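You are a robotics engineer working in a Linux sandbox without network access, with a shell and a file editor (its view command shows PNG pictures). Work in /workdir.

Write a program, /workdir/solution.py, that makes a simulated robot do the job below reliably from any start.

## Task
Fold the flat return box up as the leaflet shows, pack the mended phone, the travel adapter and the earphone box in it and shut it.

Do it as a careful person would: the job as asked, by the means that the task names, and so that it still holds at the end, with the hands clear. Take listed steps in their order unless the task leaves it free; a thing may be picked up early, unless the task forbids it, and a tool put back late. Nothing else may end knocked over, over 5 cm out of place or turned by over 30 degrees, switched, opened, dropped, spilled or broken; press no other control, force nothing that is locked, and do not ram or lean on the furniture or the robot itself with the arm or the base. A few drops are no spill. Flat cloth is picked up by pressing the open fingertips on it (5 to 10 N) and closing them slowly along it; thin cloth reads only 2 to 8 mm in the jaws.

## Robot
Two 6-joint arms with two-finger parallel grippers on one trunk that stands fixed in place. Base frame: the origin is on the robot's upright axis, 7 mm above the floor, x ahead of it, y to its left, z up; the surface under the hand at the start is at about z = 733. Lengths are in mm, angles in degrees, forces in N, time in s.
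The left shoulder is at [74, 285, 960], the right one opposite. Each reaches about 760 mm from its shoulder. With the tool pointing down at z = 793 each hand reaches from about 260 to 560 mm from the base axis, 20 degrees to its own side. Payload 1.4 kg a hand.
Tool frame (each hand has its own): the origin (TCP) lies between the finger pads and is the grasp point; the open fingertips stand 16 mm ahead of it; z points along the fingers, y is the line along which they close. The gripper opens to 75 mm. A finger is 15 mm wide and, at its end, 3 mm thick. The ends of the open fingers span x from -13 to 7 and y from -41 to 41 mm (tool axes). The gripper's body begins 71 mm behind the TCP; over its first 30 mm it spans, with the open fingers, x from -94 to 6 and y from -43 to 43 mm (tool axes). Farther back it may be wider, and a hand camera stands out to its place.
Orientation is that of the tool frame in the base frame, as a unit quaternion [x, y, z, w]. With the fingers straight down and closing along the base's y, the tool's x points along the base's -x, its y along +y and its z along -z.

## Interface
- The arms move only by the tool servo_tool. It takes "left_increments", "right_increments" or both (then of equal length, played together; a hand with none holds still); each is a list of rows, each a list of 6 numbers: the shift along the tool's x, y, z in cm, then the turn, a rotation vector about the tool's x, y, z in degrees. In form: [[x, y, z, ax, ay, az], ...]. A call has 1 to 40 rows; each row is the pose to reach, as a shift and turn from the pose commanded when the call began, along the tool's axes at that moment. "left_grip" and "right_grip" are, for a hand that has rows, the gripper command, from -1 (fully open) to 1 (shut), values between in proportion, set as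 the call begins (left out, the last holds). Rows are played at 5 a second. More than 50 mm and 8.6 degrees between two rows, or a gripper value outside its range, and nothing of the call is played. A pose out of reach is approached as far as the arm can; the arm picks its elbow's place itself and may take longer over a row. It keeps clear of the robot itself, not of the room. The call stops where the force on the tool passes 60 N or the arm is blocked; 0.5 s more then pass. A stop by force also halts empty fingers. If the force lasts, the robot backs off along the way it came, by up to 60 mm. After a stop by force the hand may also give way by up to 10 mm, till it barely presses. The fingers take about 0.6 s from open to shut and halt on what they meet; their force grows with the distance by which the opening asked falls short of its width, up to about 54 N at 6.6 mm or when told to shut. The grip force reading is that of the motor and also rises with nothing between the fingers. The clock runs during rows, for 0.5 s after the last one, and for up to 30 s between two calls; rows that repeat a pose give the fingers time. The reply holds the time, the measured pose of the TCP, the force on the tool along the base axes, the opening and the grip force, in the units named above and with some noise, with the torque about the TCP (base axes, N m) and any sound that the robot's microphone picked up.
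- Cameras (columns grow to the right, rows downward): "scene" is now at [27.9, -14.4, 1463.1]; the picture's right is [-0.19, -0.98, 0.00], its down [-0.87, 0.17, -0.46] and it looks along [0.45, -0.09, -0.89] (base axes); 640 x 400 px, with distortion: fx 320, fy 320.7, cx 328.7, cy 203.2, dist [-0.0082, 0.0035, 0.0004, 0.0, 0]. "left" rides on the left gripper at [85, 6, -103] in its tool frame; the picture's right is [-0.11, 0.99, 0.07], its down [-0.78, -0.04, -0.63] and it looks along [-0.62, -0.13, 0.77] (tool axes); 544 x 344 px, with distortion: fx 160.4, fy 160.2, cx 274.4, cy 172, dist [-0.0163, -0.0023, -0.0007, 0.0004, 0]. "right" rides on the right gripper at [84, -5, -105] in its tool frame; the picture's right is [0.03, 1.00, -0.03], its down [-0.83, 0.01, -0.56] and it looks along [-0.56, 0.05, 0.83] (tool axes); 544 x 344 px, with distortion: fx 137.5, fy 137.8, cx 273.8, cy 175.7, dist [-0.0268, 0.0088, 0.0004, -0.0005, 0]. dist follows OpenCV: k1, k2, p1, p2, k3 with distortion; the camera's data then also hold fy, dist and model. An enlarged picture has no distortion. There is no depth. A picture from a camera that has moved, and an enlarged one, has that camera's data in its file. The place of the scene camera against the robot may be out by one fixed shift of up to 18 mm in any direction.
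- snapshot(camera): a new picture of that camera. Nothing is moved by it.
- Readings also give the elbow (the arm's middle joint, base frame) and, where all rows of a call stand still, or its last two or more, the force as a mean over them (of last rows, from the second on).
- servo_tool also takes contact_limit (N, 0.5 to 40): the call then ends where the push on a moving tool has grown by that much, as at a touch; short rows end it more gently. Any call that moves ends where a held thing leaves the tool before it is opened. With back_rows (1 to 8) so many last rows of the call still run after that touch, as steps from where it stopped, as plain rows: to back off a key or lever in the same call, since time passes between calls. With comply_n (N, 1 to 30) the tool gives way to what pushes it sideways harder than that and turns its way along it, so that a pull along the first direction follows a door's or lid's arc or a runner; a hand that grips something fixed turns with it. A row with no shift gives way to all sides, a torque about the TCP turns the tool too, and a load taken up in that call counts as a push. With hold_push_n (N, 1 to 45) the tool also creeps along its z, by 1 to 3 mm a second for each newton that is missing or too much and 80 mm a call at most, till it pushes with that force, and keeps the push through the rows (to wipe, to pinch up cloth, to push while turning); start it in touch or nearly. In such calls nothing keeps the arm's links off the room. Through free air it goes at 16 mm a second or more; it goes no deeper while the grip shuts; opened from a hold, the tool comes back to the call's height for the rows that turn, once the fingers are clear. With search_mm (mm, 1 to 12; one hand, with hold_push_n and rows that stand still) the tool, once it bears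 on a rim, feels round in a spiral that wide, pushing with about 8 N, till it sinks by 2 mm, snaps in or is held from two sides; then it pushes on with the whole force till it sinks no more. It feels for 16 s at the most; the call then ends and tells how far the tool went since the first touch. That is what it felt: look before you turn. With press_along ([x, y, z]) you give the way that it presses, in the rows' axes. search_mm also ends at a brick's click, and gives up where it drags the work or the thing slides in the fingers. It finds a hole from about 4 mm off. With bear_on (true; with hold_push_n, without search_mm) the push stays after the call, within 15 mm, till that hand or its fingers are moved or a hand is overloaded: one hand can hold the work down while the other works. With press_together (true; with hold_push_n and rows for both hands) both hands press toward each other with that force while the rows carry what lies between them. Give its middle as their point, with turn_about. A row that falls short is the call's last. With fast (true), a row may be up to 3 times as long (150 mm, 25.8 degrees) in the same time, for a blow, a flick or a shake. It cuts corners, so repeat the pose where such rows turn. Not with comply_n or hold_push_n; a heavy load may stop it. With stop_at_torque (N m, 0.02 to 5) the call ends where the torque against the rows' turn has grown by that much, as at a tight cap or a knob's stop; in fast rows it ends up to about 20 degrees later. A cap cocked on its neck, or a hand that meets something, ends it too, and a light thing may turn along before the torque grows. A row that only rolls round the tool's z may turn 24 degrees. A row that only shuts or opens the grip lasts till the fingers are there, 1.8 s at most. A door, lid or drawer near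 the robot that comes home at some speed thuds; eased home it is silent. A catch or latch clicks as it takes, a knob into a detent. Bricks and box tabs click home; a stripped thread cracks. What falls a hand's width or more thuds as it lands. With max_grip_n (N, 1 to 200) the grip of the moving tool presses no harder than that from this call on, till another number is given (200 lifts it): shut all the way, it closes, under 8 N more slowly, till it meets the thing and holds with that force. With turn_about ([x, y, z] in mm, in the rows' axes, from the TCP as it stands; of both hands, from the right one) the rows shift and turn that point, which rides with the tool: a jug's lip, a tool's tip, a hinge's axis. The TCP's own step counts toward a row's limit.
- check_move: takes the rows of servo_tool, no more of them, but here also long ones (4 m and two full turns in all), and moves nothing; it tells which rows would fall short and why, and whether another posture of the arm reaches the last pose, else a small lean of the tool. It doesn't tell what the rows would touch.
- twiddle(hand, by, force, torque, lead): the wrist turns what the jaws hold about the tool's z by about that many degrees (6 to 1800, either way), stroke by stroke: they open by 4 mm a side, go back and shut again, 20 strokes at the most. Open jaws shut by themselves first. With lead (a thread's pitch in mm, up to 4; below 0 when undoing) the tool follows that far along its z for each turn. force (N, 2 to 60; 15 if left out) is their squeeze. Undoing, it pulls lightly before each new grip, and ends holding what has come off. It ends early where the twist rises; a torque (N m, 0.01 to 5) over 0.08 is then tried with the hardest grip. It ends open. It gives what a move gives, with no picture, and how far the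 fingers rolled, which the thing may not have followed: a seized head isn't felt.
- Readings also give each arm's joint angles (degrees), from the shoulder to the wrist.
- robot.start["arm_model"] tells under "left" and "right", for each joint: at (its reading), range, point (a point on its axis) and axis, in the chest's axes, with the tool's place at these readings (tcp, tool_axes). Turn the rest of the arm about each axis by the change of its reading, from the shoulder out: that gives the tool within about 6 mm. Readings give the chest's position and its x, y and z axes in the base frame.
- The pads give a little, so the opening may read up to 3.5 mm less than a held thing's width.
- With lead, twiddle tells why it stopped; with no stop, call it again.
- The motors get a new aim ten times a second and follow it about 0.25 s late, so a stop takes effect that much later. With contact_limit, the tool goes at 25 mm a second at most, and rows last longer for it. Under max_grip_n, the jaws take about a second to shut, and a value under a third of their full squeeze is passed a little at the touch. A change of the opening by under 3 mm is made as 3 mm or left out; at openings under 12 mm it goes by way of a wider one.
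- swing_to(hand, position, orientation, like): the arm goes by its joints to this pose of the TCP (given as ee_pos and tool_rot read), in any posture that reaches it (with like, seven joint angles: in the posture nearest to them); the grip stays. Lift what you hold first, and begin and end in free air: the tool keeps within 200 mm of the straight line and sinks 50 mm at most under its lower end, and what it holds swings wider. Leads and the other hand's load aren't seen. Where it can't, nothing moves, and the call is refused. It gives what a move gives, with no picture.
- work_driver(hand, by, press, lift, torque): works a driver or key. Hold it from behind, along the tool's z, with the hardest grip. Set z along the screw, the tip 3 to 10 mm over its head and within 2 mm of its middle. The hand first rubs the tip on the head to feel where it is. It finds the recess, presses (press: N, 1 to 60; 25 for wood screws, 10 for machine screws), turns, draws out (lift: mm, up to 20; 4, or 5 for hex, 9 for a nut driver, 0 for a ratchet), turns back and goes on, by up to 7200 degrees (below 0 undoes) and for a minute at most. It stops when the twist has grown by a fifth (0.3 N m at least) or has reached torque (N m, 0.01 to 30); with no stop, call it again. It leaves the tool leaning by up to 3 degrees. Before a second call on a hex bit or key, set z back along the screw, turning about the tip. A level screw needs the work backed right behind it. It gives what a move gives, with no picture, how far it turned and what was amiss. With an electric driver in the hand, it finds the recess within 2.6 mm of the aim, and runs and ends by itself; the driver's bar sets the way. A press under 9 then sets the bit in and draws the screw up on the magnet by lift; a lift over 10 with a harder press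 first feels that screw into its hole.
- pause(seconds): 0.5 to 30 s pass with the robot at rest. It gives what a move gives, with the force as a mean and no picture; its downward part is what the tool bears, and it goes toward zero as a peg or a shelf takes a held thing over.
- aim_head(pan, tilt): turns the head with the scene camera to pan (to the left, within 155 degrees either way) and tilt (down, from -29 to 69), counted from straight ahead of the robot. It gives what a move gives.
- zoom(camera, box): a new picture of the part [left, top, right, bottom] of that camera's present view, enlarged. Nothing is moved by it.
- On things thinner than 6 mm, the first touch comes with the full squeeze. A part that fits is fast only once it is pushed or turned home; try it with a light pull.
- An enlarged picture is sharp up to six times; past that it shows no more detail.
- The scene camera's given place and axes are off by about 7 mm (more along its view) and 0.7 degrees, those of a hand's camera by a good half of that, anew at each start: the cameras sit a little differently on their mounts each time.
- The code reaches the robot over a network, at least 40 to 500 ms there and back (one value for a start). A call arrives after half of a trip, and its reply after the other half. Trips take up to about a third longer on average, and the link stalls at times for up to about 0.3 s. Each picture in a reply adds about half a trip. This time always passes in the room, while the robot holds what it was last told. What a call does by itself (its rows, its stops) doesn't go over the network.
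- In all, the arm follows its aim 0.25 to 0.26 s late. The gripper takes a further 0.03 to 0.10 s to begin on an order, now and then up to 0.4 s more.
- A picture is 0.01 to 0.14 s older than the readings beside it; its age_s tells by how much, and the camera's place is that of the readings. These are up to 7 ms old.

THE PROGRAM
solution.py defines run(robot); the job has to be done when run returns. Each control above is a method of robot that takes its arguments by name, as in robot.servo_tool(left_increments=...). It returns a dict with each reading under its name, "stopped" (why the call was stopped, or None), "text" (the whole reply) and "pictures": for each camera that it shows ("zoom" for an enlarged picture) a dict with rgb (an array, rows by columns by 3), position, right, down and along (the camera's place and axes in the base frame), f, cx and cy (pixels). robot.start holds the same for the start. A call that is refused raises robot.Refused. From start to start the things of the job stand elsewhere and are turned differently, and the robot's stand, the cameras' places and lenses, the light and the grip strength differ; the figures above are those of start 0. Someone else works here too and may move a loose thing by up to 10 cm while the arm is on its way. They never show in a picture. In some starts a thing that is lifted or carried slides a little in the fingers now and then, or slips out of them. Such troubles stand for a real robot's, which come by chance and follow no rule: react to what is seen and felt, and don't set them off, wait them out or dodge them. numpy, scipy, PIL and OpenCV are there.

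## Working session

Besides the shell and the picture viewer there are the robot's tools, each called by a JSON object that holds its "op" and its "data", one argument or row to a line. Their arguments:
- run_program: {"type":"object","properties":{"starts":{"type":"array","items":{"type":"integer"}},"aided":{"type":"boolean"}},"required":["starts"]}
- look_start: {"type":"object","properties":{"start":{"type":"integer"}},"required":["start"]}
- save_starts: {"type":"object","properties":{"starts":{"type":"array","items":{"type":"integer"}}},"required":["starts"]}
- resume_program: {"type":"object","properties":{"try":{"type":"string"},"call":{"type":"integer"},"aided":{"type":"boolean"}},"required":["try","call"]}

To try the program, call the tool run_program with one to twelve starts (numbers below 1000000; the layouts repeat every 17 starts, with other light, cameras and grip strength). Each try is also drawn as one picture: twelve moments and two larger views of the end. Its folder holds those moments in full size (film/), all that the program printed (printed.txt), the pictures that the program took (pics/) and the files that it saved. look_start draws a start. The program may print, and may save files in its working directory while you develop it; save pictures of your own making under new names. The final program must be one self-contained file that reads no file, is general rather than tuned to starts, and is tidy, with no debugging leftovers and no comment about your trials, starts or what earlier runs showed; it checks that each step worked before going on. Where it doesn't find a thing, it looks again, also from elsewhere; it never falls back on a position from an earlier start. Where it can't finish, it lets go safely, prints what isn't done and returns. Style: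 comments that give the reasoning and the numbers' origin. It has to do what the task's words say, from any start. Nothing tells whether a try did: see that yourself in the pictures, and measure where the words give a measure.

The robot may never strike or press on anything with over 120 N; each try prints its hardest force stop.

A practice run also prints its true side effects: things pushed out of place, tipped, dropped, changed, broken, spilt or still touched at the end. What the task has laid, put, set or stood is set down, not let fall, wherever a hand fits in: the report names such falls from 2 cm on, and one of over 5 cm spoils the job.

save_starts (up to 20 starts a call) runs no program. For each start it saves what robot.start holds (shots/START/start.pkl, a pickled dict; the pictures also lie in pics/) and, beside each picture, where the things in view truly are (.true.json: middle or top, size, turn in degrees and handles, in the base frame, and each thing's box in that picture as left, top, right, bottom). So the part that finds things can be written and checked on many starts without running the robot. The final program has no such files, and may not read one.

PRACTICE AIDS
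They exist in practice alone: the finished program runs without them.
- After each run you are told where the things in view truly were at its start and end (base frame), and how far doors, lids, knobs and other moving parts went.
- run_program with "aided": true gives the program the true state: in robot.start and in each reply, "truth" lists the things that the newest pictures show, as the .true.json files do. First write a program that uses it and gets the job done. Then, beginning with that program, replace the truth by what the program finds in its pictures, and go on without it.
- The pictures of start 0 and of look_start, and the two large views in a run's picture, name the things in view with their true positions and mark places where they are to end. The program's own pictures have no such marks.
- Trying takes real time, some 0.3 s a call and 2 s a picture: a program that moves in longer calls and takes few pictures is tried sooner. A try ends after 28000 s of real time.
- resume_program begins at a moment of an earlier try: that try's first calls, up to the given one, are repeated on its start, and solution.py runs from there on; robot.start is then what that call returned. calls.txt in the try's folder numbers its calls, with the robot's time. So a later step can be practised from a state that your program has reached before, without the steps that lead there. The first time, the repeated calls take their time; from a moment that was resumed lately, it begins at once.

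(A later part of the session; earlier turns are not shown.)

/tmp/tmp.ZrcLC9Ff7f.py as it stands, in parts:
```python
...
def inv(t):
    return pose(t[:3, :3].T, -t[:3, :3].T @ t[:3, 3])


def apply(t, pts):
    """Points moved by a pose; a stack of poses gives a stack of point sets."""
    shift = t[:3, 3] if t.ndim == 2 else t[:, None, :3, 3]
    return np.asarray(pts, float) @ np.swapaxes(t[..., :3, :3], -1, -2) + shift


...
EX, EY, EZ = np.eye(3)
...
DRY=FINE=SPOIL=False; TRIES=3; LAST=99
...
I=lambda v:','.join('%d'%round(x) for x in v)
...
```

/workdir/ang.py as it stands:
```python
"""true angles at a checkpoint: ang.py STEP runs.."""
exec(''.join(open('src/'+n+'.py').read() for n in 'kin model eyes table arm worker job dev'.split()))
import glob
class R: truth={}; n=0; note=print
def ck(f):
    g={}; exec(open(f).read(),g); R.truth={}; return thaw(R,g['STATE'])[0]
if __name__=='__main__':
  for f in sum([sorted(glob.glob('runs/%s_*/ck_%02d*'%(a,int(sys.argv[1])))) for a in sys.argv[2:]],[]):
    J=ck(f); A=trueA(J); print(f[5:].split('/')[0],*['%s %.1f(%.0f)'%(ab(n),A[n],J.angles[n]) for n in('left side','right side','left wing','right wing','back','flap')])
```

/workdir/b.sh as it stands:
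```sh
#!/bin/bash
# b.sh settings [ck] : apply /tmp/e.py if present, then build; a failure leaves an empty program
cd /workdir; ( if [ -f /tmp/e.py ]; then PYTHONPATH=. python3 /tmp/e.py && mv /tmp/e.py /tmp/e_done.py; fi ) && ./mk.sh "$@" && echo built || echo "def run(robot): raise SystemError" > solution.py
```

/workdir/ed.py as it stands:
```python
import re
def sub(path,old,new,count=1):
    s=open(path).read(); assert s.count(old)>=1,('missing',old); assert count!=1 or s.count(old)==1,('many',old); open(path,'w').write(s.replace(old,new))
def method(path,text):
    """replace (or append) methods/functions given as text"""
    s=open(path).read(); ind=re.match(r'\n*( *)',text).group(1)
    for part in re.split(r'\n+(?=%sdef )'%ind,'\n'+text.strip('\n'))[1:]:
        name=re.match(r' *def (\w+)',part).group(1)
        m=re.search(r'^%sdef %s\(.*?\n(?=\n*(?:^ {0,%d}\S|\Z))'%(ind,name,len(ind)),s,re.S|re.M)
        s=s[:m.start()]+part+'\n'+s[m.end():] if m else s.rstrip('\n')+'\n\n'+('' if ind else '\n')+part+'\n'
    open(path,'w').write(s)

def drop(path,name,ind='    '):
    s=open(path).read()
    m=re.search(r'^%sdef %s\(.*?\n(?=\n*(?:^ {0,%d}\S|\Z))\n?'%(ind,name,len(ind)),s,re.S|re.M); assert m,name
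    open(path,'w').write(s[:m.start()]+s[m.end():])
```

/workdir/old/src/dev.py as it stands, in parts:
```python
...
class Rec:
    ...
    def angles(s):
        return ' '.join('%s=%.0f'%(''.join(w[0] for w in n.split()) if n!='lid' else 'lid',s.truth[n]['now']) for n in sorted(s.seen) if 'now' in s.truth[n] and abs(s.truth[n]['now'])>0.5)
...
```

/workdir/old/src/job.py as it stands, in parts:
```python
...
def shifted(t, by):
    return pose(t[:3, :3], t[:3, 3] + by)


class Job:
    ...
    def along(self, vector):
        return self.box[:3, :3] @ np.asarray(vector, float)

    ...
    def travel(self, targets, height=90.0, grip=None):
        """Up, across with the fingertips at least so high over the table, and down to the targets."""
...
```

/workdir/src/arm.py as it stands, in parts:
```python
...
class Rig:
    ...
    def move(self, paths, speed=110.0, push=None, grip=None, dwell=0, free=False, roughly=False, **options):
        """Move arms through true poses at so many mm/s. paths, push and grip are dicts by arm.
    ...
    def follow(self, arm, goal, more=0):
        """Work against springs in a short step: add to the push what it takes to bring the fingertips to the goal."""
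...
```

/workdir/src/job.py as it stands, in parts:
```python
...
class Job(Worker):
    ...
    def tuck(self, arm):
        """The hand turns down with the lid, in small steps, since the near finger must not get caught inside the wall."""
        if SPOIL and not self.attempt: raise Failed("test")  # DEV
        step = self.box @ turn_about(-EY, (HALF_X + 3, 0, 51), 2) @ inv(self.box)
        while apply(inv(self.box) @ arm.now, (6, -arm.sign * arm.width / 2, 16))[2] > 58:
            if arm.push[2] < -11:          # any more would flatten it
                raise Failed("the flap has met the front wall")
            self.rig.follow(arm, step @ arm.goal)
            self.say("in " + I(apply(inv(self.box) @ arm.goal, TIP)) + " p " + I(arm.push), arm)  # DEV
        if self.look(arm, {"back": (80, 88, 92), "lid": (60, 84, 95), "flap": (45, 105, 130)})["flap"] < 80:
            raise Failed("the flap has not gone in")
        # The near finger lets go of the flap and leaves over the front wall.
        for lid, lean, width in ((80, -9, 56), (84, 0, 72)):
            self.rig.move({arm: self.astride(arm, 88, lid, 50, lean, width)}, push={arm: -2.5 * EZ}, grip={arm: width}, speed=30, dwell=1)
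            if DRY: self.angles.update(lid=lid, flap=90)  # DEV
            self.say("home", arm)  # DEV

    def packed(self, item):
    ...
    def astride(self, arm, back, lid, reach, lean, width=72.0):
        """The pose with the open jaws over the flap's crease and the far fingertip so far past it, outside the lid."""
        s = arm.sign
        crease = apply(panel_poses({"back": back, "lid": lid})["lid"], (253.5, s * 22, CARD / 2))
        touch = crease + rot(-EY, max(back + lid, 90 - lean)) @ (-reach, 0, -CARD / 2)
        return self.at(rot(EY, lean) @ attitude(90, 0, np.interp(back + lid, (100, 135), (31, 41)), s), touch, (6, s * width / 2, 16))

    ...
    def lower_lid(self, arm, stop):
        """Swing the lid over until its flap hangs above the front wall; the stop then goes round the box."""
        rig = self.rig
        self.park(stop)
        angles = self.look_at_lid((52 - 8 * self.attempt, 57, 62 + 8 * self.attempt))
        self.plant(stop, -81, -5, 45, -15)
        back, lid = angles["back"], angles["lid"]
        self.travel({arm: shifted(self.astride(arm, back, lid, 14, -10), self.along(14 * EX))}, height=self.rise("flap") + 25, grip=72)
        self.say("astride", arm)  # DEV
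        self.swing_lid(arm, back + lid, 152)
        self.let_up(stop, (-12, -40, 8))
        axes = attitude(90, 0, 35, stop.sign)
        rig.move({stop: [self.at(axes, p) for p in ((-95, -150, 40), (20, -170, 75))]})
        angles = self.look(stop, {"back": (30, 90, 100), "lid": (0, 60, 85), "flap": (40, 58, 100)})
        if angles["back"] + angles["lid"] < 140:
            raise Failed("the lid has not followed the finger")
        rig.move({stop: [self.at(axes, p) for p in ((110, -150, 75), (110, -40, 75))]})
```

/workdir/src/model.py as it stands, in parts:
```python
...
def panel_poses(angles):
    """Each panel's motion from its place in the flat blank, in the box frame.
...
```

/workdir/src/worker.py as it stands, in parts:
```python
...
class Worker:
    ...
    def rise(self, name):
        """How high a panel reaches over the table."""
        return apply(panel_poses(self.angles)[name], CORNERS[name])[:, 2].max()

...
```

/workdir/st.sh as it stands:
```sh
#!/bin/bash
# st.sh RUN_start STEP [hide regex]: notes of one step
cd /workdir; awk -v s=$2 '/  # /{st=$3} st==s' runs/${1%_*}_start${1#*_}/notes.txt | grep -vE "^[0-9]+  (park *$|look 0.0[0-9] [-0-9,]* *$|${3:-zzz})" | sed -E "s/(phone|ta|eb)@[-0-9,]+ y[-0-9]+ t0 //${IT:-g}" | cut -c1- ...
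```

```bash
cd /workdir && cat src/arm.py src/dev.py
```

```text
# ---------------------------------------------------------------- arms
DOWN = np.diag([-1.0, 1.0, -1.0])            # fingers straight down, closing along y
TIP = np.array([0.0, 0.0, 16.0])             # the fingertips in the tool frame
OPEN = 75.0
# The joints act as springs (N m per radian): a lead of J^T F / stiffness gives the force F within a fifth.
STIFFNESS = np.array([80, 80, 80, 10, 10, 10.0])
# Degrees by which a joint trails its aim through friction; first guess, refined from each free move.
FRICTION = np.array([0.3, 1.15, 0.9, 0.7, 0.55, 0.55])
# Expected size of the reading's errors: joint zeros (degrees), place of the arm's foot (mm), camera mount
# (mm, degrees) and sag (degrees per N m).
ERROR_SIZE = np.r_[[1, 1, 1, 4, 3, 3], [20] * 3, [3] * 3, [0.4] * 3, [0.01, 0.15, 0.15, 0.7, 1, 0.1]]
ERROR_MEAN = np.r_[np.zeros(15), [0, 0.06, 0.05, 0.5, 0.9, 0]]


class Failed(Exception):
    """A step that could not be done."""


class Arm:
    """One arm: maps true poses to the motors' readings, and keeps track of what it was told."""

    adrift = False       # after a stop the commanded pose is known only to some millimetres

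    def __init__(self, name, start):
        self.name = name
        self.sign = 1 if name == "left" else -1
        self.kin = Kinematics(start["arm_model"][name], np.array(start["chest position"]))
        self.errors = ERROR_MEAN.copy()
        self.sightings = []
        self.read(start)
        self.mount = inv(self.reading) @ View(start["pictures"][name]).given
        self.commanded = self.reading
        self.q_goal = self.q.copy()
        self.slide = np.zeros(6)             # -1..1: the way each joint last moved
        self.push = np.zeros(3)              # force that the fingertips are asked to exert
        self.trim = np.zeros(6)
        self.lag_sums = np.tile(np.diag([3.0, 6.0]), (6, 1, 1)), np.c_[3.0 * FRICTION, np.zeros(6)]

    def read(self, reply):
        self.reading = pose(Rotation.from_quat(reply[self.name + "_tool_rot"]).as_matrix(), reply[self.name + "_ee_pos"])
        q = np.array(reply[self.name + "_joint angles"], float)[REAL]
        # The angles are rounded to 0.1 degrees; the position reading is finer.
        t, j = self.kin.jacobian(q)
        j = np.radians(j[:3])
        self.q = q + j.T @ np.linalg.solve(j @ j.T + 3 * np.eye(3), self.reading[:3, 3] - t[:3, 3])
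        self.force = np.array(reply[self.name + "_force"], float)
        self.width = float(reply[self.name + "_width"])

    def gravity(self, q):
        """Rough torque of the arm's own weight on each joint (N m); only its shape matters."""
        t, p, a = self.kin.chain(q)
        centres = np.array([p[0], (p[1] + p[2]) / 2, (p[2] + p[3]) / 2, p[4], p[5], apply(t, (-44, 0, -95))])
        mass = np.array([0, 1.5, 1.0, 0.45, 0.4, 0.6])
        moment = np.cumsum((centres * mass[:, None])[::-1], 0)[::-1] - p * np.cumsum(mass[::-1])[::-1, None]
        return 0.00981 * (moment[:, 0] * a[:, 1] - moment[:, 1] * a[:, 0])

    def true_pose(self, q, errors=None, load=None):
        e = self.errors if errors is None else errors
        t = self.kin.forward(q + e[:6] + e[15:] * (self.gravity(q) if load is None else load))
        t[:3, 3] += e[6:9]
        return t

    def solve(self, target, near=None):
        """Motor angles that truly put the tool at the target, or None."""
        near = self.q_goal if near is None else near
        q = self.kin.inverse(pose(target[:3, :3], target[:3, 3] - self.errors[6:9]), near + self.errors[:6])
        return None if q is None else q - self.errors[:6] - self.errors[15:] * self.gravity(q - self.errors[:6])

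    def reach(self, target, near):
        """Like solve, but far out the fingers point outward as much as it takes to keep the elbow bent."""
        tip = apply(target, TIP)
        across = np.cross(tip - self.kin.point[0], EZ)
        for tilt in np.arange(0, 50, 1.5):
            q = self.solve(turn_about(across, tip, tilt) @ target, near)
            if q is not None and q[2] > 38:
                return q
        return None

    def margin(self, q):
        """Degrees to the nearest joint stop, by the reading or in truth."""
        return -90.0 if q is None else min(self.kin.margin(q), self.kin.margin(q + self.errors[:6]))

    @property
    def now(self):
        return self.true_pose(self.q)

    @property
    def goal(self):
        return self.true_pose(self.q_goal)

    def stay(self):
        """Take the place where the arm has come to rest as its goal."""
        self.q_goal = self.q.copy()
        return self.now

    def camera(self, q):
        return self.true_pose(q) @ self.mount @ twist(self.errors[9:15])

    def lag(self):
        """Per joint: degrees lost to friction, and a constant lag."""
        return np.linalg.solve(self.lag_sums[0], self.lag_sums[1][..., None])[..., 0].T

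    def friction_scale(self, q):
        """The shoulder's friction grows with its load, by about 8 percent per N m."""
        scale = np.ones(6)
        scale[1] = 1 + 0.08 * (abs(self.gravity(q)[1]) - 10)
        return scale

    def levers(self, q):
        """Metres that the fingertips move for a radian of each joint."""
        t, j = self.kin.jacobian(q)
        return (j[:3] + np.cross(j[3:].T, t[:3, :3] @ TIP).T) / 1000

    def aim(self, q, push):
        """Take q as the next goal; returns the pose to command so that the arm gets there despite friction."""
        self.slide = np.clip(self.slide + (q - self.q_goal) / 0.15, -1, 1)
        self.q_goal, self.push = q, push
        friction, constant = self.lag()
        self.q_aim = q + friction * self.friction_scale(q) * self.slide + constant + self.trim \
            + np.degrees(push @ self.levers(q) / STIFFNESS)
        self.q_aim = np.clip(self.q_aim, self.kin.range[:, 0] + 0.7, self.kin.range[:, 1] - 0.7)
        return self.kin.forward(self.q_aim)

    def learn_friction(self, moved):
        """After a move through free air, what the joints still lack is their friction."""
        x = np.c_[self.slide * self.friction_scale(self.q), np.ones(6)]
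        use = moved & (np.abs(self.q - self.q_goal) < 1.2)
        self.lag_sums[0][use] += (x[:, :, None] * x[:, None, :])[use]
        self.lag_sums[1][use] += (x * (self.q_aim - self.q)[:, None])[use]

    def calibrate(self):
        """Fit the errors to all sightings (motor angles, true camera pose, its covariance)."""
        loads = [self.gravity(s[0]) for s in self.sightings]
        # The joints' play (about 0.7 mm, 0.15 degrees at the camera) adds to each picture's own uncertainty.
        play = np.diag([0.7] * 3 + [0.15] * 3) ** 2
        white = [np.linalg.inv(np.linalg.cholesky(s[2] + play)) for s in self.sightings]

        def residuals(z):
            e = ERROR_MEAN + z * ERROR_SIZE
            mount = self.mount @ twist(e[9:15])
            d = [inv(s[1]) @ self.true_pose(s[0], e, g) @ mount for s, g in zip(self.sightings, loads)]
            return np.array([w @ np.r_[t[:3, 3], np.degrees(cv2.Rodrigues(t[:3, :3])[0].ravel())] for w, t in zip(white, d)])

        z = (self.errors - ERROR_MEAN) / ERROR_SIZE
        for turn in range(5):
            r = residuals(z)
            weight = np.repeat(1 / (1 + (r ** 2).sum(1) / (1e6 if turn < 2 else 30)), 6)
            j = np.stack([(residuals(z + 0.01 * e) - r).ravel() / 0.01 for e in np.eye(len(z))], 1)
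            z = z - np.linalg.solve(j.T @ (j * weight[:, None]) + np.eye(len(z)), j.T @ (weight * r.ravel()) + z)
        self.errors = ERROR_MEAN + z * ERROR_SIZE
        return np.sqrt((residuals(z) ** 2).mean(1))


class Rig:
    """Both arms and the cameras."""

    carrying = False

    def __init__(self, robot):
        self.robot = robot
        self.left, self.right = Arm("left", robot.start), Arm("right", robot.start)
        self.arms = (self.left, self.right)
        self.heard = ""

    def other(self, arm):
        return self.right if arm is self.left else self.left

    def take(self, reply):
        for arm in self.arms:
            arm.read(reply)
        self.heard += " ".join(line for line in reply["text"].splitlines() if "sound" in line or "hear" in line)

    def play(self, aims, grips=None, **options):
        """Send one commanded pose per row for each arm named."""
        while aims:
            count = min(40, max(len(rows) for rows in aims.values()))
            call = dict(options)
            for arm, rows in aims.items():
                rows = (rows + rows[-1:] * count)[:count]
                steps = [inv(arm.commanded) @ t for t in rows]
                call[arm.name + "_increments"] = [np.r_[t[:3, 3] / 10, np.degrees(rotvec_of(t[:3, :3]))].tolist() for t in steps]
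                if grips and arm in grips:
                    call[arm.name + "_grip"] = float(np.clip(1 - 2 * grips[arm] / OPEN, -1, 1))
                if any(d > 48 or a > 8.3 for d, a in map(gap, [arm.commanded] + rows, rows)):
                    call["fast"] = True      # friction leads that change sign can lengthen a row
                arm.commanded = rows[-1]
            reply = self.robot.servo_tool(**call)
            self.take(reply)
            if not reply["stopped"] and not any("out of reach" in key for key in reply):
                aims = {arm: rows[count:] for arm, rows in aims.items() if len(rows) > count}
                continue
            # Any stop makes both arms take their measured poses as their commands.
            self.left.adrift = self.right.adrift = True
            if "left the tool" in str(reply["stopped"]) and not self.carrying:
                # Card that only slid between the jaws counts as a lost load: go on from that row.
                row = int((re.findall(r"row (\d+)", reply["stopped"]) or [count])[0]) - 1
                rest = {arm: aims.get(arm, [])[row:] or [arm.commanded] for arm in self.arms}
                aims = {arm: [blend(arm.reading, rows[0], s) for s in (0.25, 0.5, 0.75)] + rows for arm, rows in rest.items()}
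                for arm in self.arms:
                    arm.commanded = arm.reading
                continue
            self.robot.note("STOP", reply["stopped"], [reply[k] for k in reply if "out of reach" in k])  # DEV
            for arm in self.arms:
                arm.commanded, arm.q_goal, arm.push = arm.reading, arm.q.copy(), np.zeros(3)
            raise Failed(f"a move was cut short: {reply['stopped'] or 'out of reach'}")

    def move(self, paths, speed=110.0, push=None, grip=None, dwell=0, free=False, roughly=False, **options):
        """Move arms through true poses at so many mm/s. paths, push and grip are dicts by arm.

        push is one force, or one for each pose of the path; it stays until another is given.
        """
        aims, moved = {}, {}
        for arm, path in paths.items():
            path = [path] if isinstance(path, np.ndarray) else list(path)
            forces = np.broadcast_to(np.asarray((push or {}).get(arm, arm.push), float), (len(path), 3))
            rows, a, fa, q = [], arm.goal, arm.push, arm.q_goal
            for b, fb in zip(path, forces):
                distance, angle = gap(a, b)
                n = max(1, int(np.ceil(max(distance / (speed / 5), angle / 5, np.linalg.norm(fb - fa) / 4) - 0.01)))
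                steps = np.arange(1.0, n + 1)
                if b is path[-1] and distance / n > 12:      # the soft arm overshoots a sudden halt
                    steps = np.r_[steps[:-1], n - 0.5, n - 0.2, n - 0.06, n]
                for s in steps / n:
                    q = arm.reach(blend(a, b, s), q)
                    # On the way, a joint may wait at its stop; the roll may fall a tenth short, since it doesn't move the tips.
                    if q is None or arm.kin.margin(q * (1, 1, 1, 1, 1, 0.9)) < (0 if s == 1 and b is path[-1] and not roughly else -20):
                        raise Failed(f"the {arm.name} arm cannot reach a pose")
                    rows.append((q, fa + (fb - fa) * s))
                a, fa = b, fb
            aims[arm] = rows
        for arm, rows in aims.items():
            track = np.array([arm.q_goal] + [r[0] for r in rows])
            arm.trim = np.where(np.abs(track - track[0]).max(0) > 2, 0, arm.trim)
            last = track[-1] - track[max(0, len(track) - 4)]
            moved[arm] = (np.abs(last) > 1) & ((track[-1] - track[-2]) * np.sign(last) > 0.2)
            aims[arm] = [arm.aim(*r) for r in rows + rows[-1:] * dwell]
        self.play(aims, grip, **options)
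        if free:
            for arm in aims:
                arm.learn_friction(moved[arm])

    def insist(self, arms, extra, axes=(1, 1, 1)):
        """Push up to 5 N harder along the axes until the fingertips are at their goals; extra keeps what was added."""
        for _ in range(2):
            lack = {arm: (apply(arm.goal, TIP) - apply(arm.now, TIP)) * axes for arm in arms}
            if max(map(np.linalg.norm, lack.values())) < 4:
                return
            more = {arm: np.clip(extra[arm] + 0.2 * lack[arm], -5, 5) for arm in arms}      # an arm gives 0.28 N a mm
            self.move({arm: arm.goal for arm in arms}, push={arm: arm.push + more[arm] - extra[arm] for arm in arms}, dwell=1)
            extra.update(more)

    def follow(self, arm, goal, more=0):
        """Work against springs in a short step: add to the push what it takes to bring the fingertips to the goal."""
        for _ in range(3):
            self.move({arm: goal}, push={arm: arm.push + more}, speed=35)
            lack = apply(arm.goal, TIP) - apply(arm.now, TIP)
            if np.linalg.norm(lack) < 2.5:
                return
            levers = arm.levers(arm.q)
            more = np.clip(np.linalg.solve(levers / STIFFNESS @ levers.T, 0.8 * lack / 1000), -1.5, 1.5)

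    def settle(self, arm, within=1.5):
        """In free air: nudge the joints that rest off their goal."""
        for _ in range(3):
            if np.linalg.norm(apply(arm.now, TIP) - apply(arm.goal, TIP)) < within:
                return
            lack = arm.q_goal - arm.q
            off = np.abs(lack) > np.array([0.1, 0.1, 0.12, 0.25, 0.25, 0.5])
            same = off & (np.sign(lack) == arm.slide)
            arm.trim = np.where(same, np.clip(arm.trim + lack, -1, 1), np.where(off, 0, arm.trim))
            arm.slide = np.where(off, np.sign(lack), arm.slide)
            # A joint at rest holds half as much again as a sliding one: one row of extra lead breaks it loose.
            kick = 0.5 * FRICTION * arm.slide * off
            last = arm.aim(arm.q_goal, arm.push)
            self.play({arm: [arm.kin.forward(arm.q_aim + kick), last, last]})

    def hand_view(self, arm, box=None):
        """A picture of the hand's camera, placed by the calibrated arm."""
        if box is None:
            view = View(self.robot.snapshot(camera=arm.name)["pictures"][arm.name])
        else:
            view = View(self.robot.zoom(camera=arm.name, box=box)["pictures"]["zoom"])
        q = arm.kin.inverse(view.given @ inv(arm.mount), arm.q)
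        view.q = arm.q if q is None else q
        view.pose = arm.camera(view.q)
        return view

    def anchor(self, arm):
        """In free air: rows are relative, so restate the commanded pose by the one call that takes it whole."""
        try:
            self.take(self.robot.swing_to(hand=arm.name, position=arm.commanded[:3, 3].tolist(), like=np.insert(arm.q, 2, 0).tolist(),
                                          orientation=Rotation.from_matrix(arm.commanded[:3, :3]).as_quat().tolist()))
            arm.adrift = False
        except self.robot.Refused:
            self.robot.note("ANCHOR REFUSED")  # DEV
            pass

import pickle, time, traceback, base64, zlib, io, sys
DRY=FINE=SPOIL=False; TRIES=3; LAST=99
class Rec:
    """dev only: records calls"""
    def __init__(s, robot):
        s.r=robot; s.start=robot.start; s.Refused=robot.Refused; s.log=[]; s.truth={}; s.upd(robot.start); s.txt=[]; s.n=0; s.looks=[]; s.said=''
    def upd(s,r):
        s.seen=set()
        for t in r.get('truth') or []:
            n=t['name'].replace('flat return box ','').replace('flat return box','box'); s.truth[n]=t; s.seen.add(n)
    def __getattr__(s,n):
        f=getattr(s.r,n)
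        def g(**k):
            s.n+=1; r=f(**k); s.log.append((n,k,{k:v for k,v in r.items() if k!='pictures'},s.n)); s.upd(r); return r
        return g
    def note(s,*a):
        s.txt.append('%d '%s.n+' '.join(str(np.round(x,1).tolist()).replace(' ','') if isinstance(x,(np.ndarray,float)) else str(x) for x in a))
    def save(s):
        pickle.dump(s.log,open('log.pkl','wb')); pickle.dump(s.looks,open('looks.pkl','wb')); open('notes.txt','w').write('\n'.join(s.txt)+'\n')
TN={'front':'front wall','top':'wall top','inner':'inner wall','back':'back wall','flap':'lid flap','left wing':'left lid wing','right wing':'right lid wing','phone':'mended phone'}
I=lambda v:','.join('%d'%round(x) for x in v)
ab=lambda n:''.join(w[0] for w in n.split()) if ' ' in n else n
def boxT(J,raw=False):
    b=J.robot.truth['box']; R=rot(EZ,b['yaw']+90); t=np.radians(b['tilt']); T=pose(R,np.array(b['centre'])-R@[71.5*(1-np.cos(t)),0,1.5+71.5*np.sin(t)])
    return T if raw else J.W@T
def trueA(J):
    T=J.robot.truth; A={n:T[TN.get(n,n)]['now'] for n in FOLDS if TN.get(n,n) in T}; A['rock']=T['box']['tilt']; A['back']=A.get('back',0)-A['rock']; return A
def _zero(J):
    if 'box' in J.robot.truth: J.W=J.box@inv(boxT(J,1)); J.robot.note('blank',I(J.box[:3,3]),int(yaw_of(J.box)),'off',I(J.box[:3,3]-boxT(J,1)[:3,3]))
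def _say(J,tag,a=None):
    G=J.rig; x=[]
    if hasattr(J,'W'):
        d=inv(J.box)@boxT(J); A=trueA(J); old=J.__dict__.setdefault('_old',{}); ch={n:v for n,v in A.items() if abs(v-old.get(n,0))>2}; old.update(ch)
        off=np.r_[d[:2,3],yaw_of(d)]; x=['%s=%.0f'%(ab(n),v) for n,v in ch.items()]+(['BOX '+I(off)] if abs(off).max()>2.5 else [])
        for it in(PHONE,ADAPTER,EARPHONES):
            t=J.robot.truth.get(TN.get(it.name,it.name))
            if t:
                if np.abs(np.subtract(t['centre'],old.setdefault(it.name,t['centre']))).max()>1: x.append('%s@%s y%d t%d'%(ab(it.name),I(apply(inv(boxT(J,1)),t['centre'])),t['yaw']-yaw_of(boxT(J,1)),t['tilt'])); old[it.name]=t['centre']
    J.robot.note(' '+tag,*([a.name[0],I(J.tip(a)),'F',I(J.box[:3,:3].T@a.force)]+['w%.0f'%a.width]*int(a.width>1) if a else []),*x,G.heard[J.__dict__.get('_h',0):]); J._h=len(G.heard)
def _saw(J,scene,close,box,angles,folds,guess):
    R=J.robot; aided=hasattr(J,'W'); A=trueA(J) if aided else {}; d=inv(boxT(J) if aided else J.box)@box
    R.looks.append(dict(n=R.n,views=[(s.view.given,s.view.pose) for s in [scene]+close],pal=dict(J.palettes),box0=J.box,guess=guess,folds=folds,box=box,angles=angles,T=boxT(J) if aided else None,A=A))
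    bad=aided and (max(abs(d[0,3]),abs(d[1,3]),2*abs(yaw_of(d)))>3 or any(abs(angles[n]-A.get(n,0))>9 for n in folds))
    R.note('LOOK!' if bad else ' look','%.2f'%scene.misfit(box,angles),I([*d[:2,3],yaw_of(d)]),*['%s %.0f'%(ab(n),angles[n])+('/%.0f'%A[n] if n in A else '') for n in folds])
def _spotted(J,tag,item,match,place):
    t=J.robot.truth.get(TN.get(item.name,item.name))
    J.robot.note(' '+tag,ab(item.name),'%.2f'%match,I([*apply(inv(place)@J.W,t['centre'])[:2],(yaw_of(place)-t['yaw']+90)%180-90]) if t else I([*(inv(J.box)@place)[:2,3],yaw_of(inv(J.box)@place)]))
def _trouble(J):
    J.robot.note('AT',*[f.name+':%d'%f.lineno for f in traceback.extract_tb(sys.exc_info()[2])[1:]])
Worker.say=_say; Worker.saw=_saw; Worker.zero=_zero; Worker.spotted=_spotted; Worker.trouble=_trouble
def freeze(J,i):
    class P(pickle.Pickler):
        def persistent_id(s,o):
            if o is J.robot: return 'robot'
            if isinstance(o,type) and globals().get(o.__name__) is o and o.__name__!='Rotation': return o.__name__
            if isinstance(o,np.ndarray) and o.size>200000: return 'none'
    f=io.BytesIO(); P(f).dump((J,i,J.robot.n,J.robot.truth)); open('ck_%02d_%d.txt'%(i,J.robot.n),'w').write('\nSTATE=%r\n'%base64.b64encode(zlib.compress(f.getvalue())))
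def thaw(robot,state):
    class U(pickle.Unpickler):
        def persistent_load(s,n): return robot if n=='robot' else globals().get(n)
    J,i,robot.n,T=U(io.BytesIO(zlib.decompress(base64.b64decode(state)))).load(); robot.truth={**T,**robot.truth}; J.table.__dict__.setdefault('brown',np.uint8(J.table.taken&(PLAN[...,0]>680))); return J,i
def main(robot):
    J,first=thaw(robot,STATE) if 'STATE' in globals() else (Job(robot),0)
    for i,(what,*step) in list(enumerate(J.steps()))[first:]:
        if i>first: freeze(J,i)
        if i>LAST: break
        robot.note(' #',i,step[0].__name__,I([*J.box[:2,3],yaw_of(J.box)]))
        if J.persist(*step): robot.note('GAVE UP',i,what); break
    else: robot.note('DONE')
    J.release(); J.park(*J.rig.arms); J.zoom(J.box[:3,3]+(30,0,30),180); J.say('end'); freeze(J,i)
def run(robot):
    R=Rec(robot)
    try: main(R)
    except Exception:
        e=sys.exc_info(); R.note('EXC %r '%e[1]+' '.join(f.name+':%d'%f.lineno for f in traceback.extract_tb(e[2])))
    R.save()
```

```bash
cd /workdir && cat src/worker.py; ./st.sh 116_82 16 | cut -c1-150
```

```text
# ---------------------------------------------------------------- looking, and moves that all steps use
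HOLD = 36.0          # N on the card: with a friction of 0.45 on the table it withstands the prying finger
NO_PUSH = np.zeros(3)
FLAT = np.array([1.0, 1.0, 0.0])
# Poses for pictures of the blank, spread like those of the folding: fingertip (mm from the box), heading, leans.
SURVEY_POSES = [((-20, 20, 90), 180, 0, 0), ((-30, 110, 70), 180, 0, 35), ((-70, 60, 70), 120, -25, 10), ((20, 30, 70), 240, 10, 10),
                ((-40, -50, 70), 160, -10, 20), ((60, 100, 80), 210, 5, -5), ((-80, 20, 60), 170, -18, 0), ((110, 30, 70), 100, -10, 30)]


def attitude(heading, lean_x=0.0, lean_y=0.0, sign=1):
    """Tool axes with the camera side toward heading and the hand leaning toward +x, +y; sign -1 mirrors in y."""
    return rotv(np.radians([-sign * lean_y, lean_x, 0])) @ rot(EZ, sign * (heading - 180)) @ DOWN


def tip_at(axes, point, tip=TIP):
    """The tool pose that puts its point tip at a point."""
    return pose(axes, np.asarray(point, float) - axes @ np.asarray(tip, float))


class Worker:
    """Knows where the box is and how far each crease is folded."""

    def __init__(self, robot):
        self.robot, self.rig = robot, Rig(robot)
        self.box = flat_pose(430, -50, 740, 0)       # the middle of the search
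        self.angles = dict.fromkeys(FOLDS + ["rock"], 0.0)
        self.scene_error = np.eye(4)
        self.palettes = {}
        self.working = {}                            # the folds that the present step may change, with their ranges
        self.attempt = 0                             # how often the present step has failed
        self.overview = self.table = self.held = None

    def scene(self):
        self.overview = View(self.robot.snapshot(camera="scene")["pictures"]["scene"])
        self.overview.pose = self.overview.given @ self.scene_error
        if not self.table:
            self.palettes["scene"] = palette(self.overview, self.box[2, 3])
        return Sight(self.overview, *self.palettes["scene"])

    def zoom(self, points, margin):
        """An enlarged scene picture of these points and so many mm around them."""
        pixels = self.overview.project(np.reshape(points, (-1, 1, 3)) + margin * np.r_[np.eye(3), -np.eye(3)]).reshape(-1, 2)
        size = self.overview.size
        corners = np.r_[np.clip(pixels.min(0), 0, size - 40), np.clip(pixels.max(0), 40, size)]
        view = View(self.robot.zoom(camera="scene", box=[int(c) for c in corners])["pictures"]["zoom"])
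        view.pose = view.given @ self.scene_error
        return Sight(view, *self.palettes["scene"], self.table.lookalikes(view) if self.table else 0)

    def hand_sight(self, arm):
        return Sight(self.rig.hand_view(arm), *self.palettes[arm.name], from_hand=True)

    def corners(self, angles):
        return np.vstack([apply(self.box @ t, CORNERS[name]) for name, t in panel_poses(angles).items()])

    def rise(self, name):
        """How high a panel reaches over the table."""
        return apply(panel_poses(self.angles)[name], CORNERS[name])[:, 2].max()

    def look(self, arm=None, folds=None):
        """Find the box anew, and the folds given as name: (least, expected, most).

        From above a fold hardly shows, so the camera of a free hand beside it helps. If the model doesn't fit, the box
        may have been moved, or else another fold has changed.
        """
        folds = folds or {}
        guess = {**self.angles, **{name: f[1] for name, f in folds.items()}}
        asked = {name: f[::2] for name, f in folds.items()}
        # Once the inner wall is latched, the tray's folds can't change.
        others = [{name: (-50 if "ear" in name else 0, 125) for name in group}
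                  for group in LID_GROUPS + TRAY_GROUPS * int(self.angles["inner"] != 90) if any(self.angles[name] for name in group)]
        close = [self.hand_sight(arm)] if arm else []
        for shift, turn, free in [(20, 8, asked), (140, 50, asked)] + [(140, 50, {**other, **asked}) for other in others]:
            scene = self.zoom(self.corners(guess), shift + 10)
            _, box, angles = fit_box([scene] + close, self.box, guess, free, shift, turn)
            if shift > 20:          # a wide search ends only near the best place
                _, box, angles = fit_box([scene] + close, box, guess, free, 20, 8)
            self.saw(scene, close, box, angles, {n: (f[0], guess[n], f[1]) for n, f in free.items()}, guess)  # DEV
            if scene.misfit(box, angles) < 0.12:
                self.box, self.angles = box, angles
                return angles
        raise Failed("the box does not look as it should")

    def check(self, arm=None, expected=None):
        """Look what has become of the folds that are being worked on."""
        guess = {**self.angles, **(expected or {})}
        return self.look(arm, {name: (least, guess[name], most) for name, (least, most) in self.working.items()})

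    def find_blank(self):
        """Find the flat blank. Its known size and level lie also correct the scene camera and give the table's height."""
        self.park(*self.rig.arms)
        for pan, tilt in ((-4, 61), (20, 58), (-28, 58)):
            self.rig.take(self.robot.aim_head(pan=pan, tilt=tilt))
            sight = self.scene()
            fits = [fit_box([sight], flat_pose(430, 8 * pan, self.box[2, 3], yaw), {}, {}, 220, 55) for yaw in (0, 90, 180, 270)]
            self.box = max(fits, key=lambda fit: fit[0])[1]
            if sight.misfit(self.box, {}) > 0.25:
                continue
            view = self.zoom(self.corners({}), 25).view
            found = locate_camera(view, inv(self.box) @ view.pose)
            if found:
                seen = view.given @ inv(found[0])
                self.box = flat_pose(*seen[:3, 3], yaw_of(seen))
                self.scene_error = inv(view.given) @ self.box @ found[0]
                sight.view.pose = sight.view.given @ self.scene_error
                self.table = Table(sight, self.box)
                self.zero()  # DEV
                return
        raise Failed("the flat box is not to be seen")

    def survey(self):
        """With the hands out of the way, note where the other things stand now: someone may have moved one."""
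        self.release()
        self.park(*self.rig.arms)
        self.table.note_things(self.scene(), self.box, self.angles)

    def calibrate(self, poses):
        """Learn each arm's reading errors from its camera's pictures of the flat blank."""
        before = self.box
        for arm in self.rig.arms:
            arm.sightings, misses = [], []
            for point, *turn in poses:
                target = tip_at(attitude(*turn, arm.sign), self.box[:3, 3] + np.multiply(point, (1, arm.sign, 1)))
                if not self.can_reach(arm, target):
                    continue
                self.rig.move({arm: target}, speed=160, dwell=2, free=True)
                view = self.rig.hand_view(arm)
                camera = inv(self.box) @ view.pose
                found = locate_camera(view, aim_at_blank(view, camera) if len(arm.sightings) < 3 else camera)
                if found:
                    self.palettes.setdefault(arm.name, palette(view, self.box[2, 3]))
                    arm.sightings.append((view.q, self.box @ found[0], found[1]))
                    misses = arm.calibrate()
            self.robot.note(arm.name, np.array(misses), arm.errors[:9])  # DEV
            self.park(arm)
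            if np.sum(np.less(misses, 3)) < len(poses) / 2:          # in standard deviations
                raise Failed(f"the {arm.name} hand's pictures of the flat box don't agree")
        self.look()
        if gap(before, self.box)[0] > 4:
            raise Failed("the flat box moved while it was measured")

    @property
    def facing(self):
        """1 if the lid points away from the robot, -1 if the box lies the other way round."""
        return 1 if self.box[0, 0] >= 0 else -1

    @property
    def frame(self):
        """The box frame, turned half round if need be: the two sides are alike either way."""
        return self.box @ np.diag([self.facing, self.facing, 1, 1])

    def side_of(self, arm):
        return "left side" if arm.sign == self.facing else "right side"

    def at(self, axes, point, tip=TIP):
        """Like tip_at, with axes and point in the box frame."""
        return self.frame @ tip_at(axes, point, tip)

    def along(self, vector):
        return self.frame[:3, :3] @ np.asarray(vector, float)

    def tip(self, arm):
        return apply(inv(self.frame) @ arm.now, TIP)

    @staticmethod
    def can_reach(arm, target):
        """Within the joints' ranges, and with camera and wrist off the shoulder plate (x under 145, z about 885)."""
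        parts = apply(target, [(90, 0, -122), (-44, 0, -165)])
        clear = np.hypot(np.maximum(parts[:, 0] - 145, 0), parts[:, 2] - 885) > (50, 85)
        return clear.all() and arm.margin(arm.reach(target, arm.q_goal)) > 5

    def is_at(self, place, within_x, within_y, within_yaw):
        off = inv(place) @ self.box
        return abs(off[0, 3]) < within_x and abs(off[1, 3]) < within_y and abs(yaw_of(off)) < within_yaw

    @staticmethod
    def on_side(arm, angle, radius, outside=3.0, x=0.0, crease=HALF_Y):
        """A point of a side or wing on the arm's side of the box, folded up by an angle."""
        return (x, arm.sign * crease, CARD / 2) + rot(EX, arm.sign * angle) @ (0, arm.sign * radius, -outside)

    def raised(self, tool, height):
        return shifted(tool, EZ * max(0.0, self.box[2, 3] + height - apply(tool, TIP)[2]))

    def travel(self, targets, height=90.0, grip=None):
        """Up, across with the fingertips at least so high over the table, and down to the targets."""
        paths = {arm: [self.raised(arm.goal, height), self.raised(target, height), target] for arm, target in targets.items()}
        for arm, path in paths.items():
            if gap(*path[:2])[1] > 130:          # the short way round might lead past the wrist's stop
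                path.insert(1, pose(attitude(160, -5, 10, arm.sign), (path[0][:3, 3] + path[1][:3, 3]) / 2))
        self.rig.move(paths, speed=160, push=dict.fromkeys(targets, NO_PUSH),
                      grip=dict.fromkeys(targets, grip) if np.isscalar(grip) else grip, dwell=1)

    def park(self, *arms):
        """Out of the scene camera's view of the table, by a way that keeps each hand off its own upper arm."""
        parked = {arm: pose(attitude(195, sign=arm.sign), (250, arm.sign * 375, 930)) for arm in arms}
        paths = {}
        for arm, target in parked.items():
            if gap(arm.goal, target)[0] > 30:
                up = self.raised(arm.goal, 120)
                paths[arm] = [up, shifted(blend(up, target, 0.4), max(0.0, 340 - up[0, 3]) * EX), target]
        self.rig.move(paths, speed=180, push=dict.fromkeys(arms, NO_PUSH))
        # Only out here can the jaws shut without catching anything.
        self.rig.move({arm: arm.goal for arm in arms if arm.width > 3}, grip=dict.fromkeys(arms, 0), dwell=3)
        self.say("park")  # DEV

    def let_up(self, arm, by=(0, 0, 30)):
        """Take the push off where the hand is, then move away."""
        if self.held and self.held[0] is arm:
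            self.held = None
        here = arm.stay()
        self.rig.move({arm: [here, shifted(here, self.along(by))]}, push={arm: NO_PUSH}, speed=70, roughly=True)
        if arm.adrift:
            self.rig.anchor(arm)

    def release(self):
        if self.held:
            self.let_up(self.held[0], (0, 0, 50))

    def back_off(self):
        """After trouble: both hands let go and draw back upward, the higher one first."""
        rig, arms = self.rig, sorted(self.rig.arms, key=lambda arm: -self.tip(arm)[2])
        # Hands at the lid or behind the tray leave sideways: rising, they would drag the box along by its lid.
        at_lid = [arm for arm in arms if self.angles["back"] > 25 and abs(self.tip(arm)[1]) < 100]
        on_lid = [arm for arm in at_lid if self.tip(arm)[2] > 58]
        with suppress(Failed):
            rig.move({arm: arm.stay() for arm in arms}, push=dict.fromkeys(arms, NO_PUSH),
                     grip={arm: OPEN if arm in on_lid else arm.width + 20 for arm in arms}, dwell=4, max_grip_n=200)
        for aside, arm in product((0, 30, 60), arms):          # aside, if the trunk or the other hand is in the way
            x, y, z = self.tip(arm)
            lack = (190 if arm in on_lid else 125) - z
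            with suppress(Failed):
                if arm in at_lid and (arm in on_lid or x > HALF_X) and arm.sign * y < 130:
                    self.let_up(arm, (15, 160 * arm.sign - y, 25))
                if lack > 15 or arm.adrift:
                    self.let_up(arm, (aside * (arm.now[0, 3] < 330), aside * arm.sign, np.clip(lack, 0, 35 if aside == 30 else 200)))

    def hold(self, arm, x, y, *turn):
        """Pin the card down with shut fingertips, the hand leaning out of the other's way."""
        if self.held != (arm, x, y):
            self.release()
            other, place = self.rig.other(arm), self.at(attitude(*turn, arm.sign), (x, arm.sign * y, 0))
            self.travel({arm: shifted(place, 30 * EZ),
                         other: self.at(attitude(180, 0, 15, other.sign), (max(x - 60, -20), other.sign * 170, 90))}, grip=0)
            self.rig.move({arm: place}, speed=45)
            # Under load the fingertips tend to creep toward the hand's lean and toward its camera.
            self.rig.move({arm: arm.now}, push={arm: HOLD * self.along((0, -0.2 * arm.sign, -1)) - 2 * place[:3, 0]}, dwell=1)
            self.held = (arm, x, y)
            self.say("hold", arm)  # DEV
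            self.look()
            if np.linalg.norm(self.tip(arm) - (x, arm.sign * y, 0)) > 22:
                raise Failed("the finger does not pin the card where it should")

    def bring(self, x, borne):
        """Carry the box by a raised side to the place for the next step, unless it is there."""
        def place():          # a box that lies the wrong way round takes two turns: the wrist rolls 130 degrees
            return self.table.station(x, borne) if self.facing > 0 else self.table.station(x - 45, borne, -50)
        to = self.box
        for _ in range(4):
            if self.is_at(shifted(place(), 3 * EX), 11, 15 if self.attempt else 25, 6):
                return
            self.survey()
            to = shifted(place(), np.clip((to - self.box)[:3, 3], -15, 15))          # allow for what the last move missed by
            arm = self.rig.left if -90 < yaw_of(self.box) < -15 or self.angles["right side"] < 50 else self.rig.right
            angle = self.angles[self.side_of(arm)]
            turning = gap(self.box, to)[1] > 20
            lean, forward = (-12, -40) if self.angles["back"] + self.angles["lid"] > 60 else (0, 45 * turning)          # off a steep lid
            grasp = self.at(attitude(180, lean, 90 - angle, arm.sign), self.on_side(arm, angle, 29, 0, forward * self.facing))
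            self.travel({arm: shifted(grasp, 35 * EZ)}, grip=40)
            self.rig.move({arm: grasp}, speed=60, dwell=1)
            self.rig.move({arm: grasp}, grip={arm: 0}, dwell=5, max_grip_n=20)
            self.say("pinch", arm)  # DEV
            # It turns about the middle of the whole sheet, and then high enough to pass over the items. The hand rolls
            # outward by as much as the floor sags in the side's crease.
            middle, held = pose(p=(58, 0, 0)), inv(self.box) @ arm.now
            side = np.sign(held[1, 3])
            lifted = shifted(turn_about(EX, (0, side * HALF_Y, 0), -27 * side * turning) @ held, (50 if turning else 6) * EZ)
            path = [blend(self.box @ middle, to @ middle, s) @ inv(middle) @ lifted for s in np.linspace(0, 1, 7)]
            if FINE:  # DEV
                for p in path: self.rig.move({arm: p}, speed=70); self.say("z " + I([self.robot.truth[n]["centre"][2] - self.box[2, 3] + self.W[2, 3] for n in ("box", "lid flap", "inner wall", "left lid wing", "right lid wing")]), arm)  # DEV
                path = path[-1:]  # DEV
            try:
                self.rig.move({arm: path + [to @ held]}, speed=70, dwell=1)
                self.rig.insist([arm], {arm: NO_PUSH}, FLAT)
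            finally:          # the box is wherever the hand has got to
                carried = arm.now @ inv(held)
                self.box = flat_pose(*carried[:2, 3], to[2, 3], yaw_of(carried))
            self.say("brought", arm)  # DEV
            self.rig.move({arm: arm.stay()}, push={arm: NO_PUSH})
            self.rig.move({arm: arm.goal}, grip={arm: 30}, dwell=3, max_grip_n=200)
            self.park(arm)
            self.look(None, {name: (0, self.angles[name], 100) for name in FOLDS if "side" in name})

416  # 16 shut 417,-5,1
420 LOOK! 0.01 1,0,1 rock 0/0 back 30/37 lid 10/0 flap 55/58
427  stop r -88,-10,-1 F -3,-2,17 
428  astride l 198,15,99 F -2,1,2 w72 back=32 flap=65 
429  swing l -65,21,111 F -1,0,0 w72 back=43 lid=27 flap=59 
433  look 0.01 1,1,0 back 40/43 lid 30/27 flap 61/59
433 AT shut:1479 lower_lid:1882
440 LOOK! 0.01 0,1,0 rock 0/0 back 44/43 lid 22/27 flap 74/59
441 AGAIN shut the lid has not followed the finger
445  look 0.01 1,0,0 rock 0/0 back 42/43 lid 28/27 flap 60/59
451  stop r -85,-7,-1 F -5,-3,19 
452  astride l 136,16,145 F -2,1,0 w72 
453  swing l -51,21,120 F -1,2,2 w72 back=89 lid=59 flap=57 
457  look 0.01 0,1,0 back 92/90 lid 60/60 flap 61/56
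463  stop r 81,24,2 F 0,-2,14 rbe=90 BOX -3,0,0 
466  look 0.01 1,0,0 back 90/88 lid 65/65 flap 58/59
466  bend -36,16,103 near 16,25 p 0,0,-2 l -45,20,97 F 1,1,1 w56 lid=65 flap=59 
471  look 0.01 1,0,0 back 90/89 lid 65/66 flap 65/65
471  bend -39,17,98 near 13,25 p 1,-1,-1 l -43,21,94 F 0,0,0 w56 flap=65 
476  look 0.01 1,0,0 back 84/84 lid 71/70 flap 75/74
476  bend -34,19,94 near 8,26 p 1,-1,0 l -34,21,91 F -3,2,0 w56 back=84 lid=70 flap=74 
479  look 0.01 1,0,0 back 85/84 lid 67/68 flap 97/89
479  bend -27,19,92 near 0,30 p 2,-1,0 l -27,20,93 F -4,2,1 w56 lid=68 flap=89 
484 LOOK! 0.01 1,0,0 back 85/84 lid 68/68 flap 118/97
484  bend -24,18,90 near -4,30 p 3,-2,-2 l -23,20,89 F -3,3,3 w56 flap=97 
488 LOOK! 0.01 1,0,0 back 85/84 lid 68/68 flap 118/101
488  bend -20,18,88 near -6,29 p 3,-3,-3 l -21,20,88 F -4,4,2 w57 flap=101 
489  in -22,19,85 p 3,-3,-3 l -23,18,84 F -2,2,2 w57 lid=70 flap=105 
490  in -23,19,82 p 3,-3,-3 l -24,18,80 F 0,0,2 w57 
491  in -24,19,78 p 3,-3,-3 l -26,17,77 F -2,1,2 w57 lid=74 
492  in -25,19,75 p 3,-3,-3 l -26,17,74 F -2,1,2 w57 
494  in -26,19,71 p 3,-2,-2 l -27,17,69 F -1,1,0 w57 lid=77 
495  in -26,19,68 p 3,-2,-2 l -28,17,67 F 0,1,1 w56 
497 LOOK! 0.01 1,0,0 back 87/86 lid 78/78 flap 115/104
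498  home l -31,20,70 F -1,1,2 w57 flap=101 
499  home l -40,19,65 F 0,0,1 w72 back=90 lid=79 flap=60 
502  home p -1,0,-1 l -42,18,60 F 0,-1,2 w72 lid=83 flap=53 
505  home p 0,-2,-4 l -43,17,57 F -1,4,8 w72 lid=85 flap=40 
508  home p 0,-3,-5 l -43,17,55 F -1,3,7 w72 flap=33 
509  pressed l -43,17,55 F -1,3,8 w72 
510  free l -43,47,114 F -1,-1,-1 w72 back=86 lid=58 flap=53 
512  park back=82 lid=61 
515 LOOK! 0.01 0,0,0 back 41/50 lid 64/51
515 AGAIN shut it did not hold
517  park back=50 lid=51 
522  pinch r -43,-92,26 F 0,0,2 w2 rbe=87 
524  brought r -42,-93,25 F -1,0,3 w2 
529  look 0.19 2,-1,0 ls 94/90 rs 90/90
530 LOOK! 0.20 4,-1,0 ls 95/90 rs 91/90
531  look 0.01 1,-1,0 back 42/50 lid 59/51 flap 52/53 ls 95/90 rs 91/90
534  look 0.01 1,-1,0 rock 0/0 back 48/49 lid 52/50 flap 52/53
538  stop r -84,-7,-1 F -1,0,11 
539  astride l 58,13,157 F 3,-2,1 w72 
540  swing l 1,22,128 F 5,4,5 w73 back=62 lid=61 lbe=101 BOX -3,0,0 phone@34,9,13 y-90 t1 ta@-20,35,15 y-89 t1 eb@-21,-43,15 y-90 t1 
544  look 0.01 1,0,1 back 72/70 lid 56/57 flap 60/60
544 AT shut:1479 lower_lid:1882
550  park back=51 lid=52 flap=60 lbe=88 BOX -6,2,1 
551  look 0.01 0,0,0 rock 0/0 back 53/51 lid 50/52 flap 60/60
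552 AGAIN shut the lid has not followed the finger
552 GAVE UP 16 shutting the lid
553  end 
```

```bash
cd /workdir && cat > /tmp/e.py <<'EOF'
from ed import *
J='src/job.py'
sub(J,"self.along(14 * EX))}, height=self.rise(\"flap\") + 25, grip=72)","self.along(34 * EX))}, height=self.rise(\"flap\") + 25, grip=72)")
sub(J,'''        # The near finger lets go of the flap and leaves over the front wall.
        for lid, lean, width in ((80, -9, 56), (84, 0, 72)):
            self.rig.move({arm: self.astride(arm, 88, lid, 50, lean, width)}, push={arm: -2.5 * EZ}, grip={arm: width}, speed=30, dwell=1)
            if DRY: self.angles.update(lid=lid, flap=90)  # DEV
            self.say("home", arm)  # DEV
''','''        # The near finger lets go of the flap only when the wall has it, and leaves over the wall.
        for lid, lean in ((80, -9), (83, -3)):
            self.rig.follow(arm, self.astride(arm, 88, lid, 50, lean, 56))
            self.say("deeper p " + I(arm.push), arm)  # DEV
        self.rig.move({arm: self.astride(arm, 88, 85, 50, 0)}, push={arm: -2.5 * EZ}, grip={arm: 72}, speed=30, dwell=1)
        if DRY: self.angles.update(lid=85, flap=90)  # DEV
        self.say("home", arm)  # DEV
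''')
EOF
./b.sh "" runs/116_start82/ck_16_416.txt; python3 - <<'EOF'
from ang import *
J=ck('runs/116_start82/ck_16_553.txt')
J=J[0] if isinstance(J,tuple) else J
a=J.rig.left
for back,lid,flap in ((37,0,58),(43,0,58),(50,51,53),(43,27,59)):
    P=panel_poses({'back':back,'lid':lid,'flap':flap})
    print(back,lid,'crease',apply(P['lid'],(253.5,0,1.5)).round(),'flapend',apply(P['flap'],(293.5,0,1.5)).round())
    for sh in (14,34):
        T=inv(J.box)@shifted(J.astride(a,back,lid,14,-10),J.along(sh*EX))
        print('  ',sh,'far',apply(T,(6,36,16)).round(),'near',apply(T,(6,-36,16)).round())
EOF
```

```text
built
37 0 crease [217.   0. 111.] flapend [213.   0. 151.]
   14 far [235.  22.  98.] near [164.  22.  85.]
   34 far [255.  22.  98.] near [184.  22.  85.]
43 0 crease [205.   0. 126.] flapend [197.   0. 165.]
   14 far [223.  22. 112.] near [152.  22. 100.]
   34 far [243.  22. 112.] near [172.  22. 100.]
50 51 crease [ 78.   0. 169.] flapend [ 42.   0. 187.]
   14 far [ 96.  22. 156.] near [ 25.  22. 144.]
   34 far [116.  22. 156.] near [ 45.  22. 144.]
43 27 crease [153.   0. 160.] flapend [128.   0. 191.]
   14 far [171.  22. 146.] near [100.  22. 134.]
   34 far [191.  22. 146.] near [120.  22. 134.]
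```

```bash
cd /workdir && cat > /tmp/e.py <<'EOF'
from ed import *
J='src/job.py'
sub(J,"""        self.travel({arm: shifted(self.astride(arm, back, lid, 14, -10), self.along(34 * EX))}, height=self.rise("flap") + 25, grip=72)
""","""        behind = self.along(np.interp(back + lid, (40, 100), (35, 17)) * EX)          # the flap comes midway between the jaws
        self.travel({arm: shifted(self.astride(arm, back, lid, 14, -10), behind)}, height=self.rise("flap") + 25, grip=72)
""")
EOF
./b.sh "" runs/116_start82/ck_16_416.txt; grep -n "wing" src/model.py
```

```text
built
32:        p[side + " wing"] = ("lid", (0, s * 87.2), s * EX,
41:LID_GROUPS = [("back", "lid", "flap"), ("left wing", "right wing")]
```

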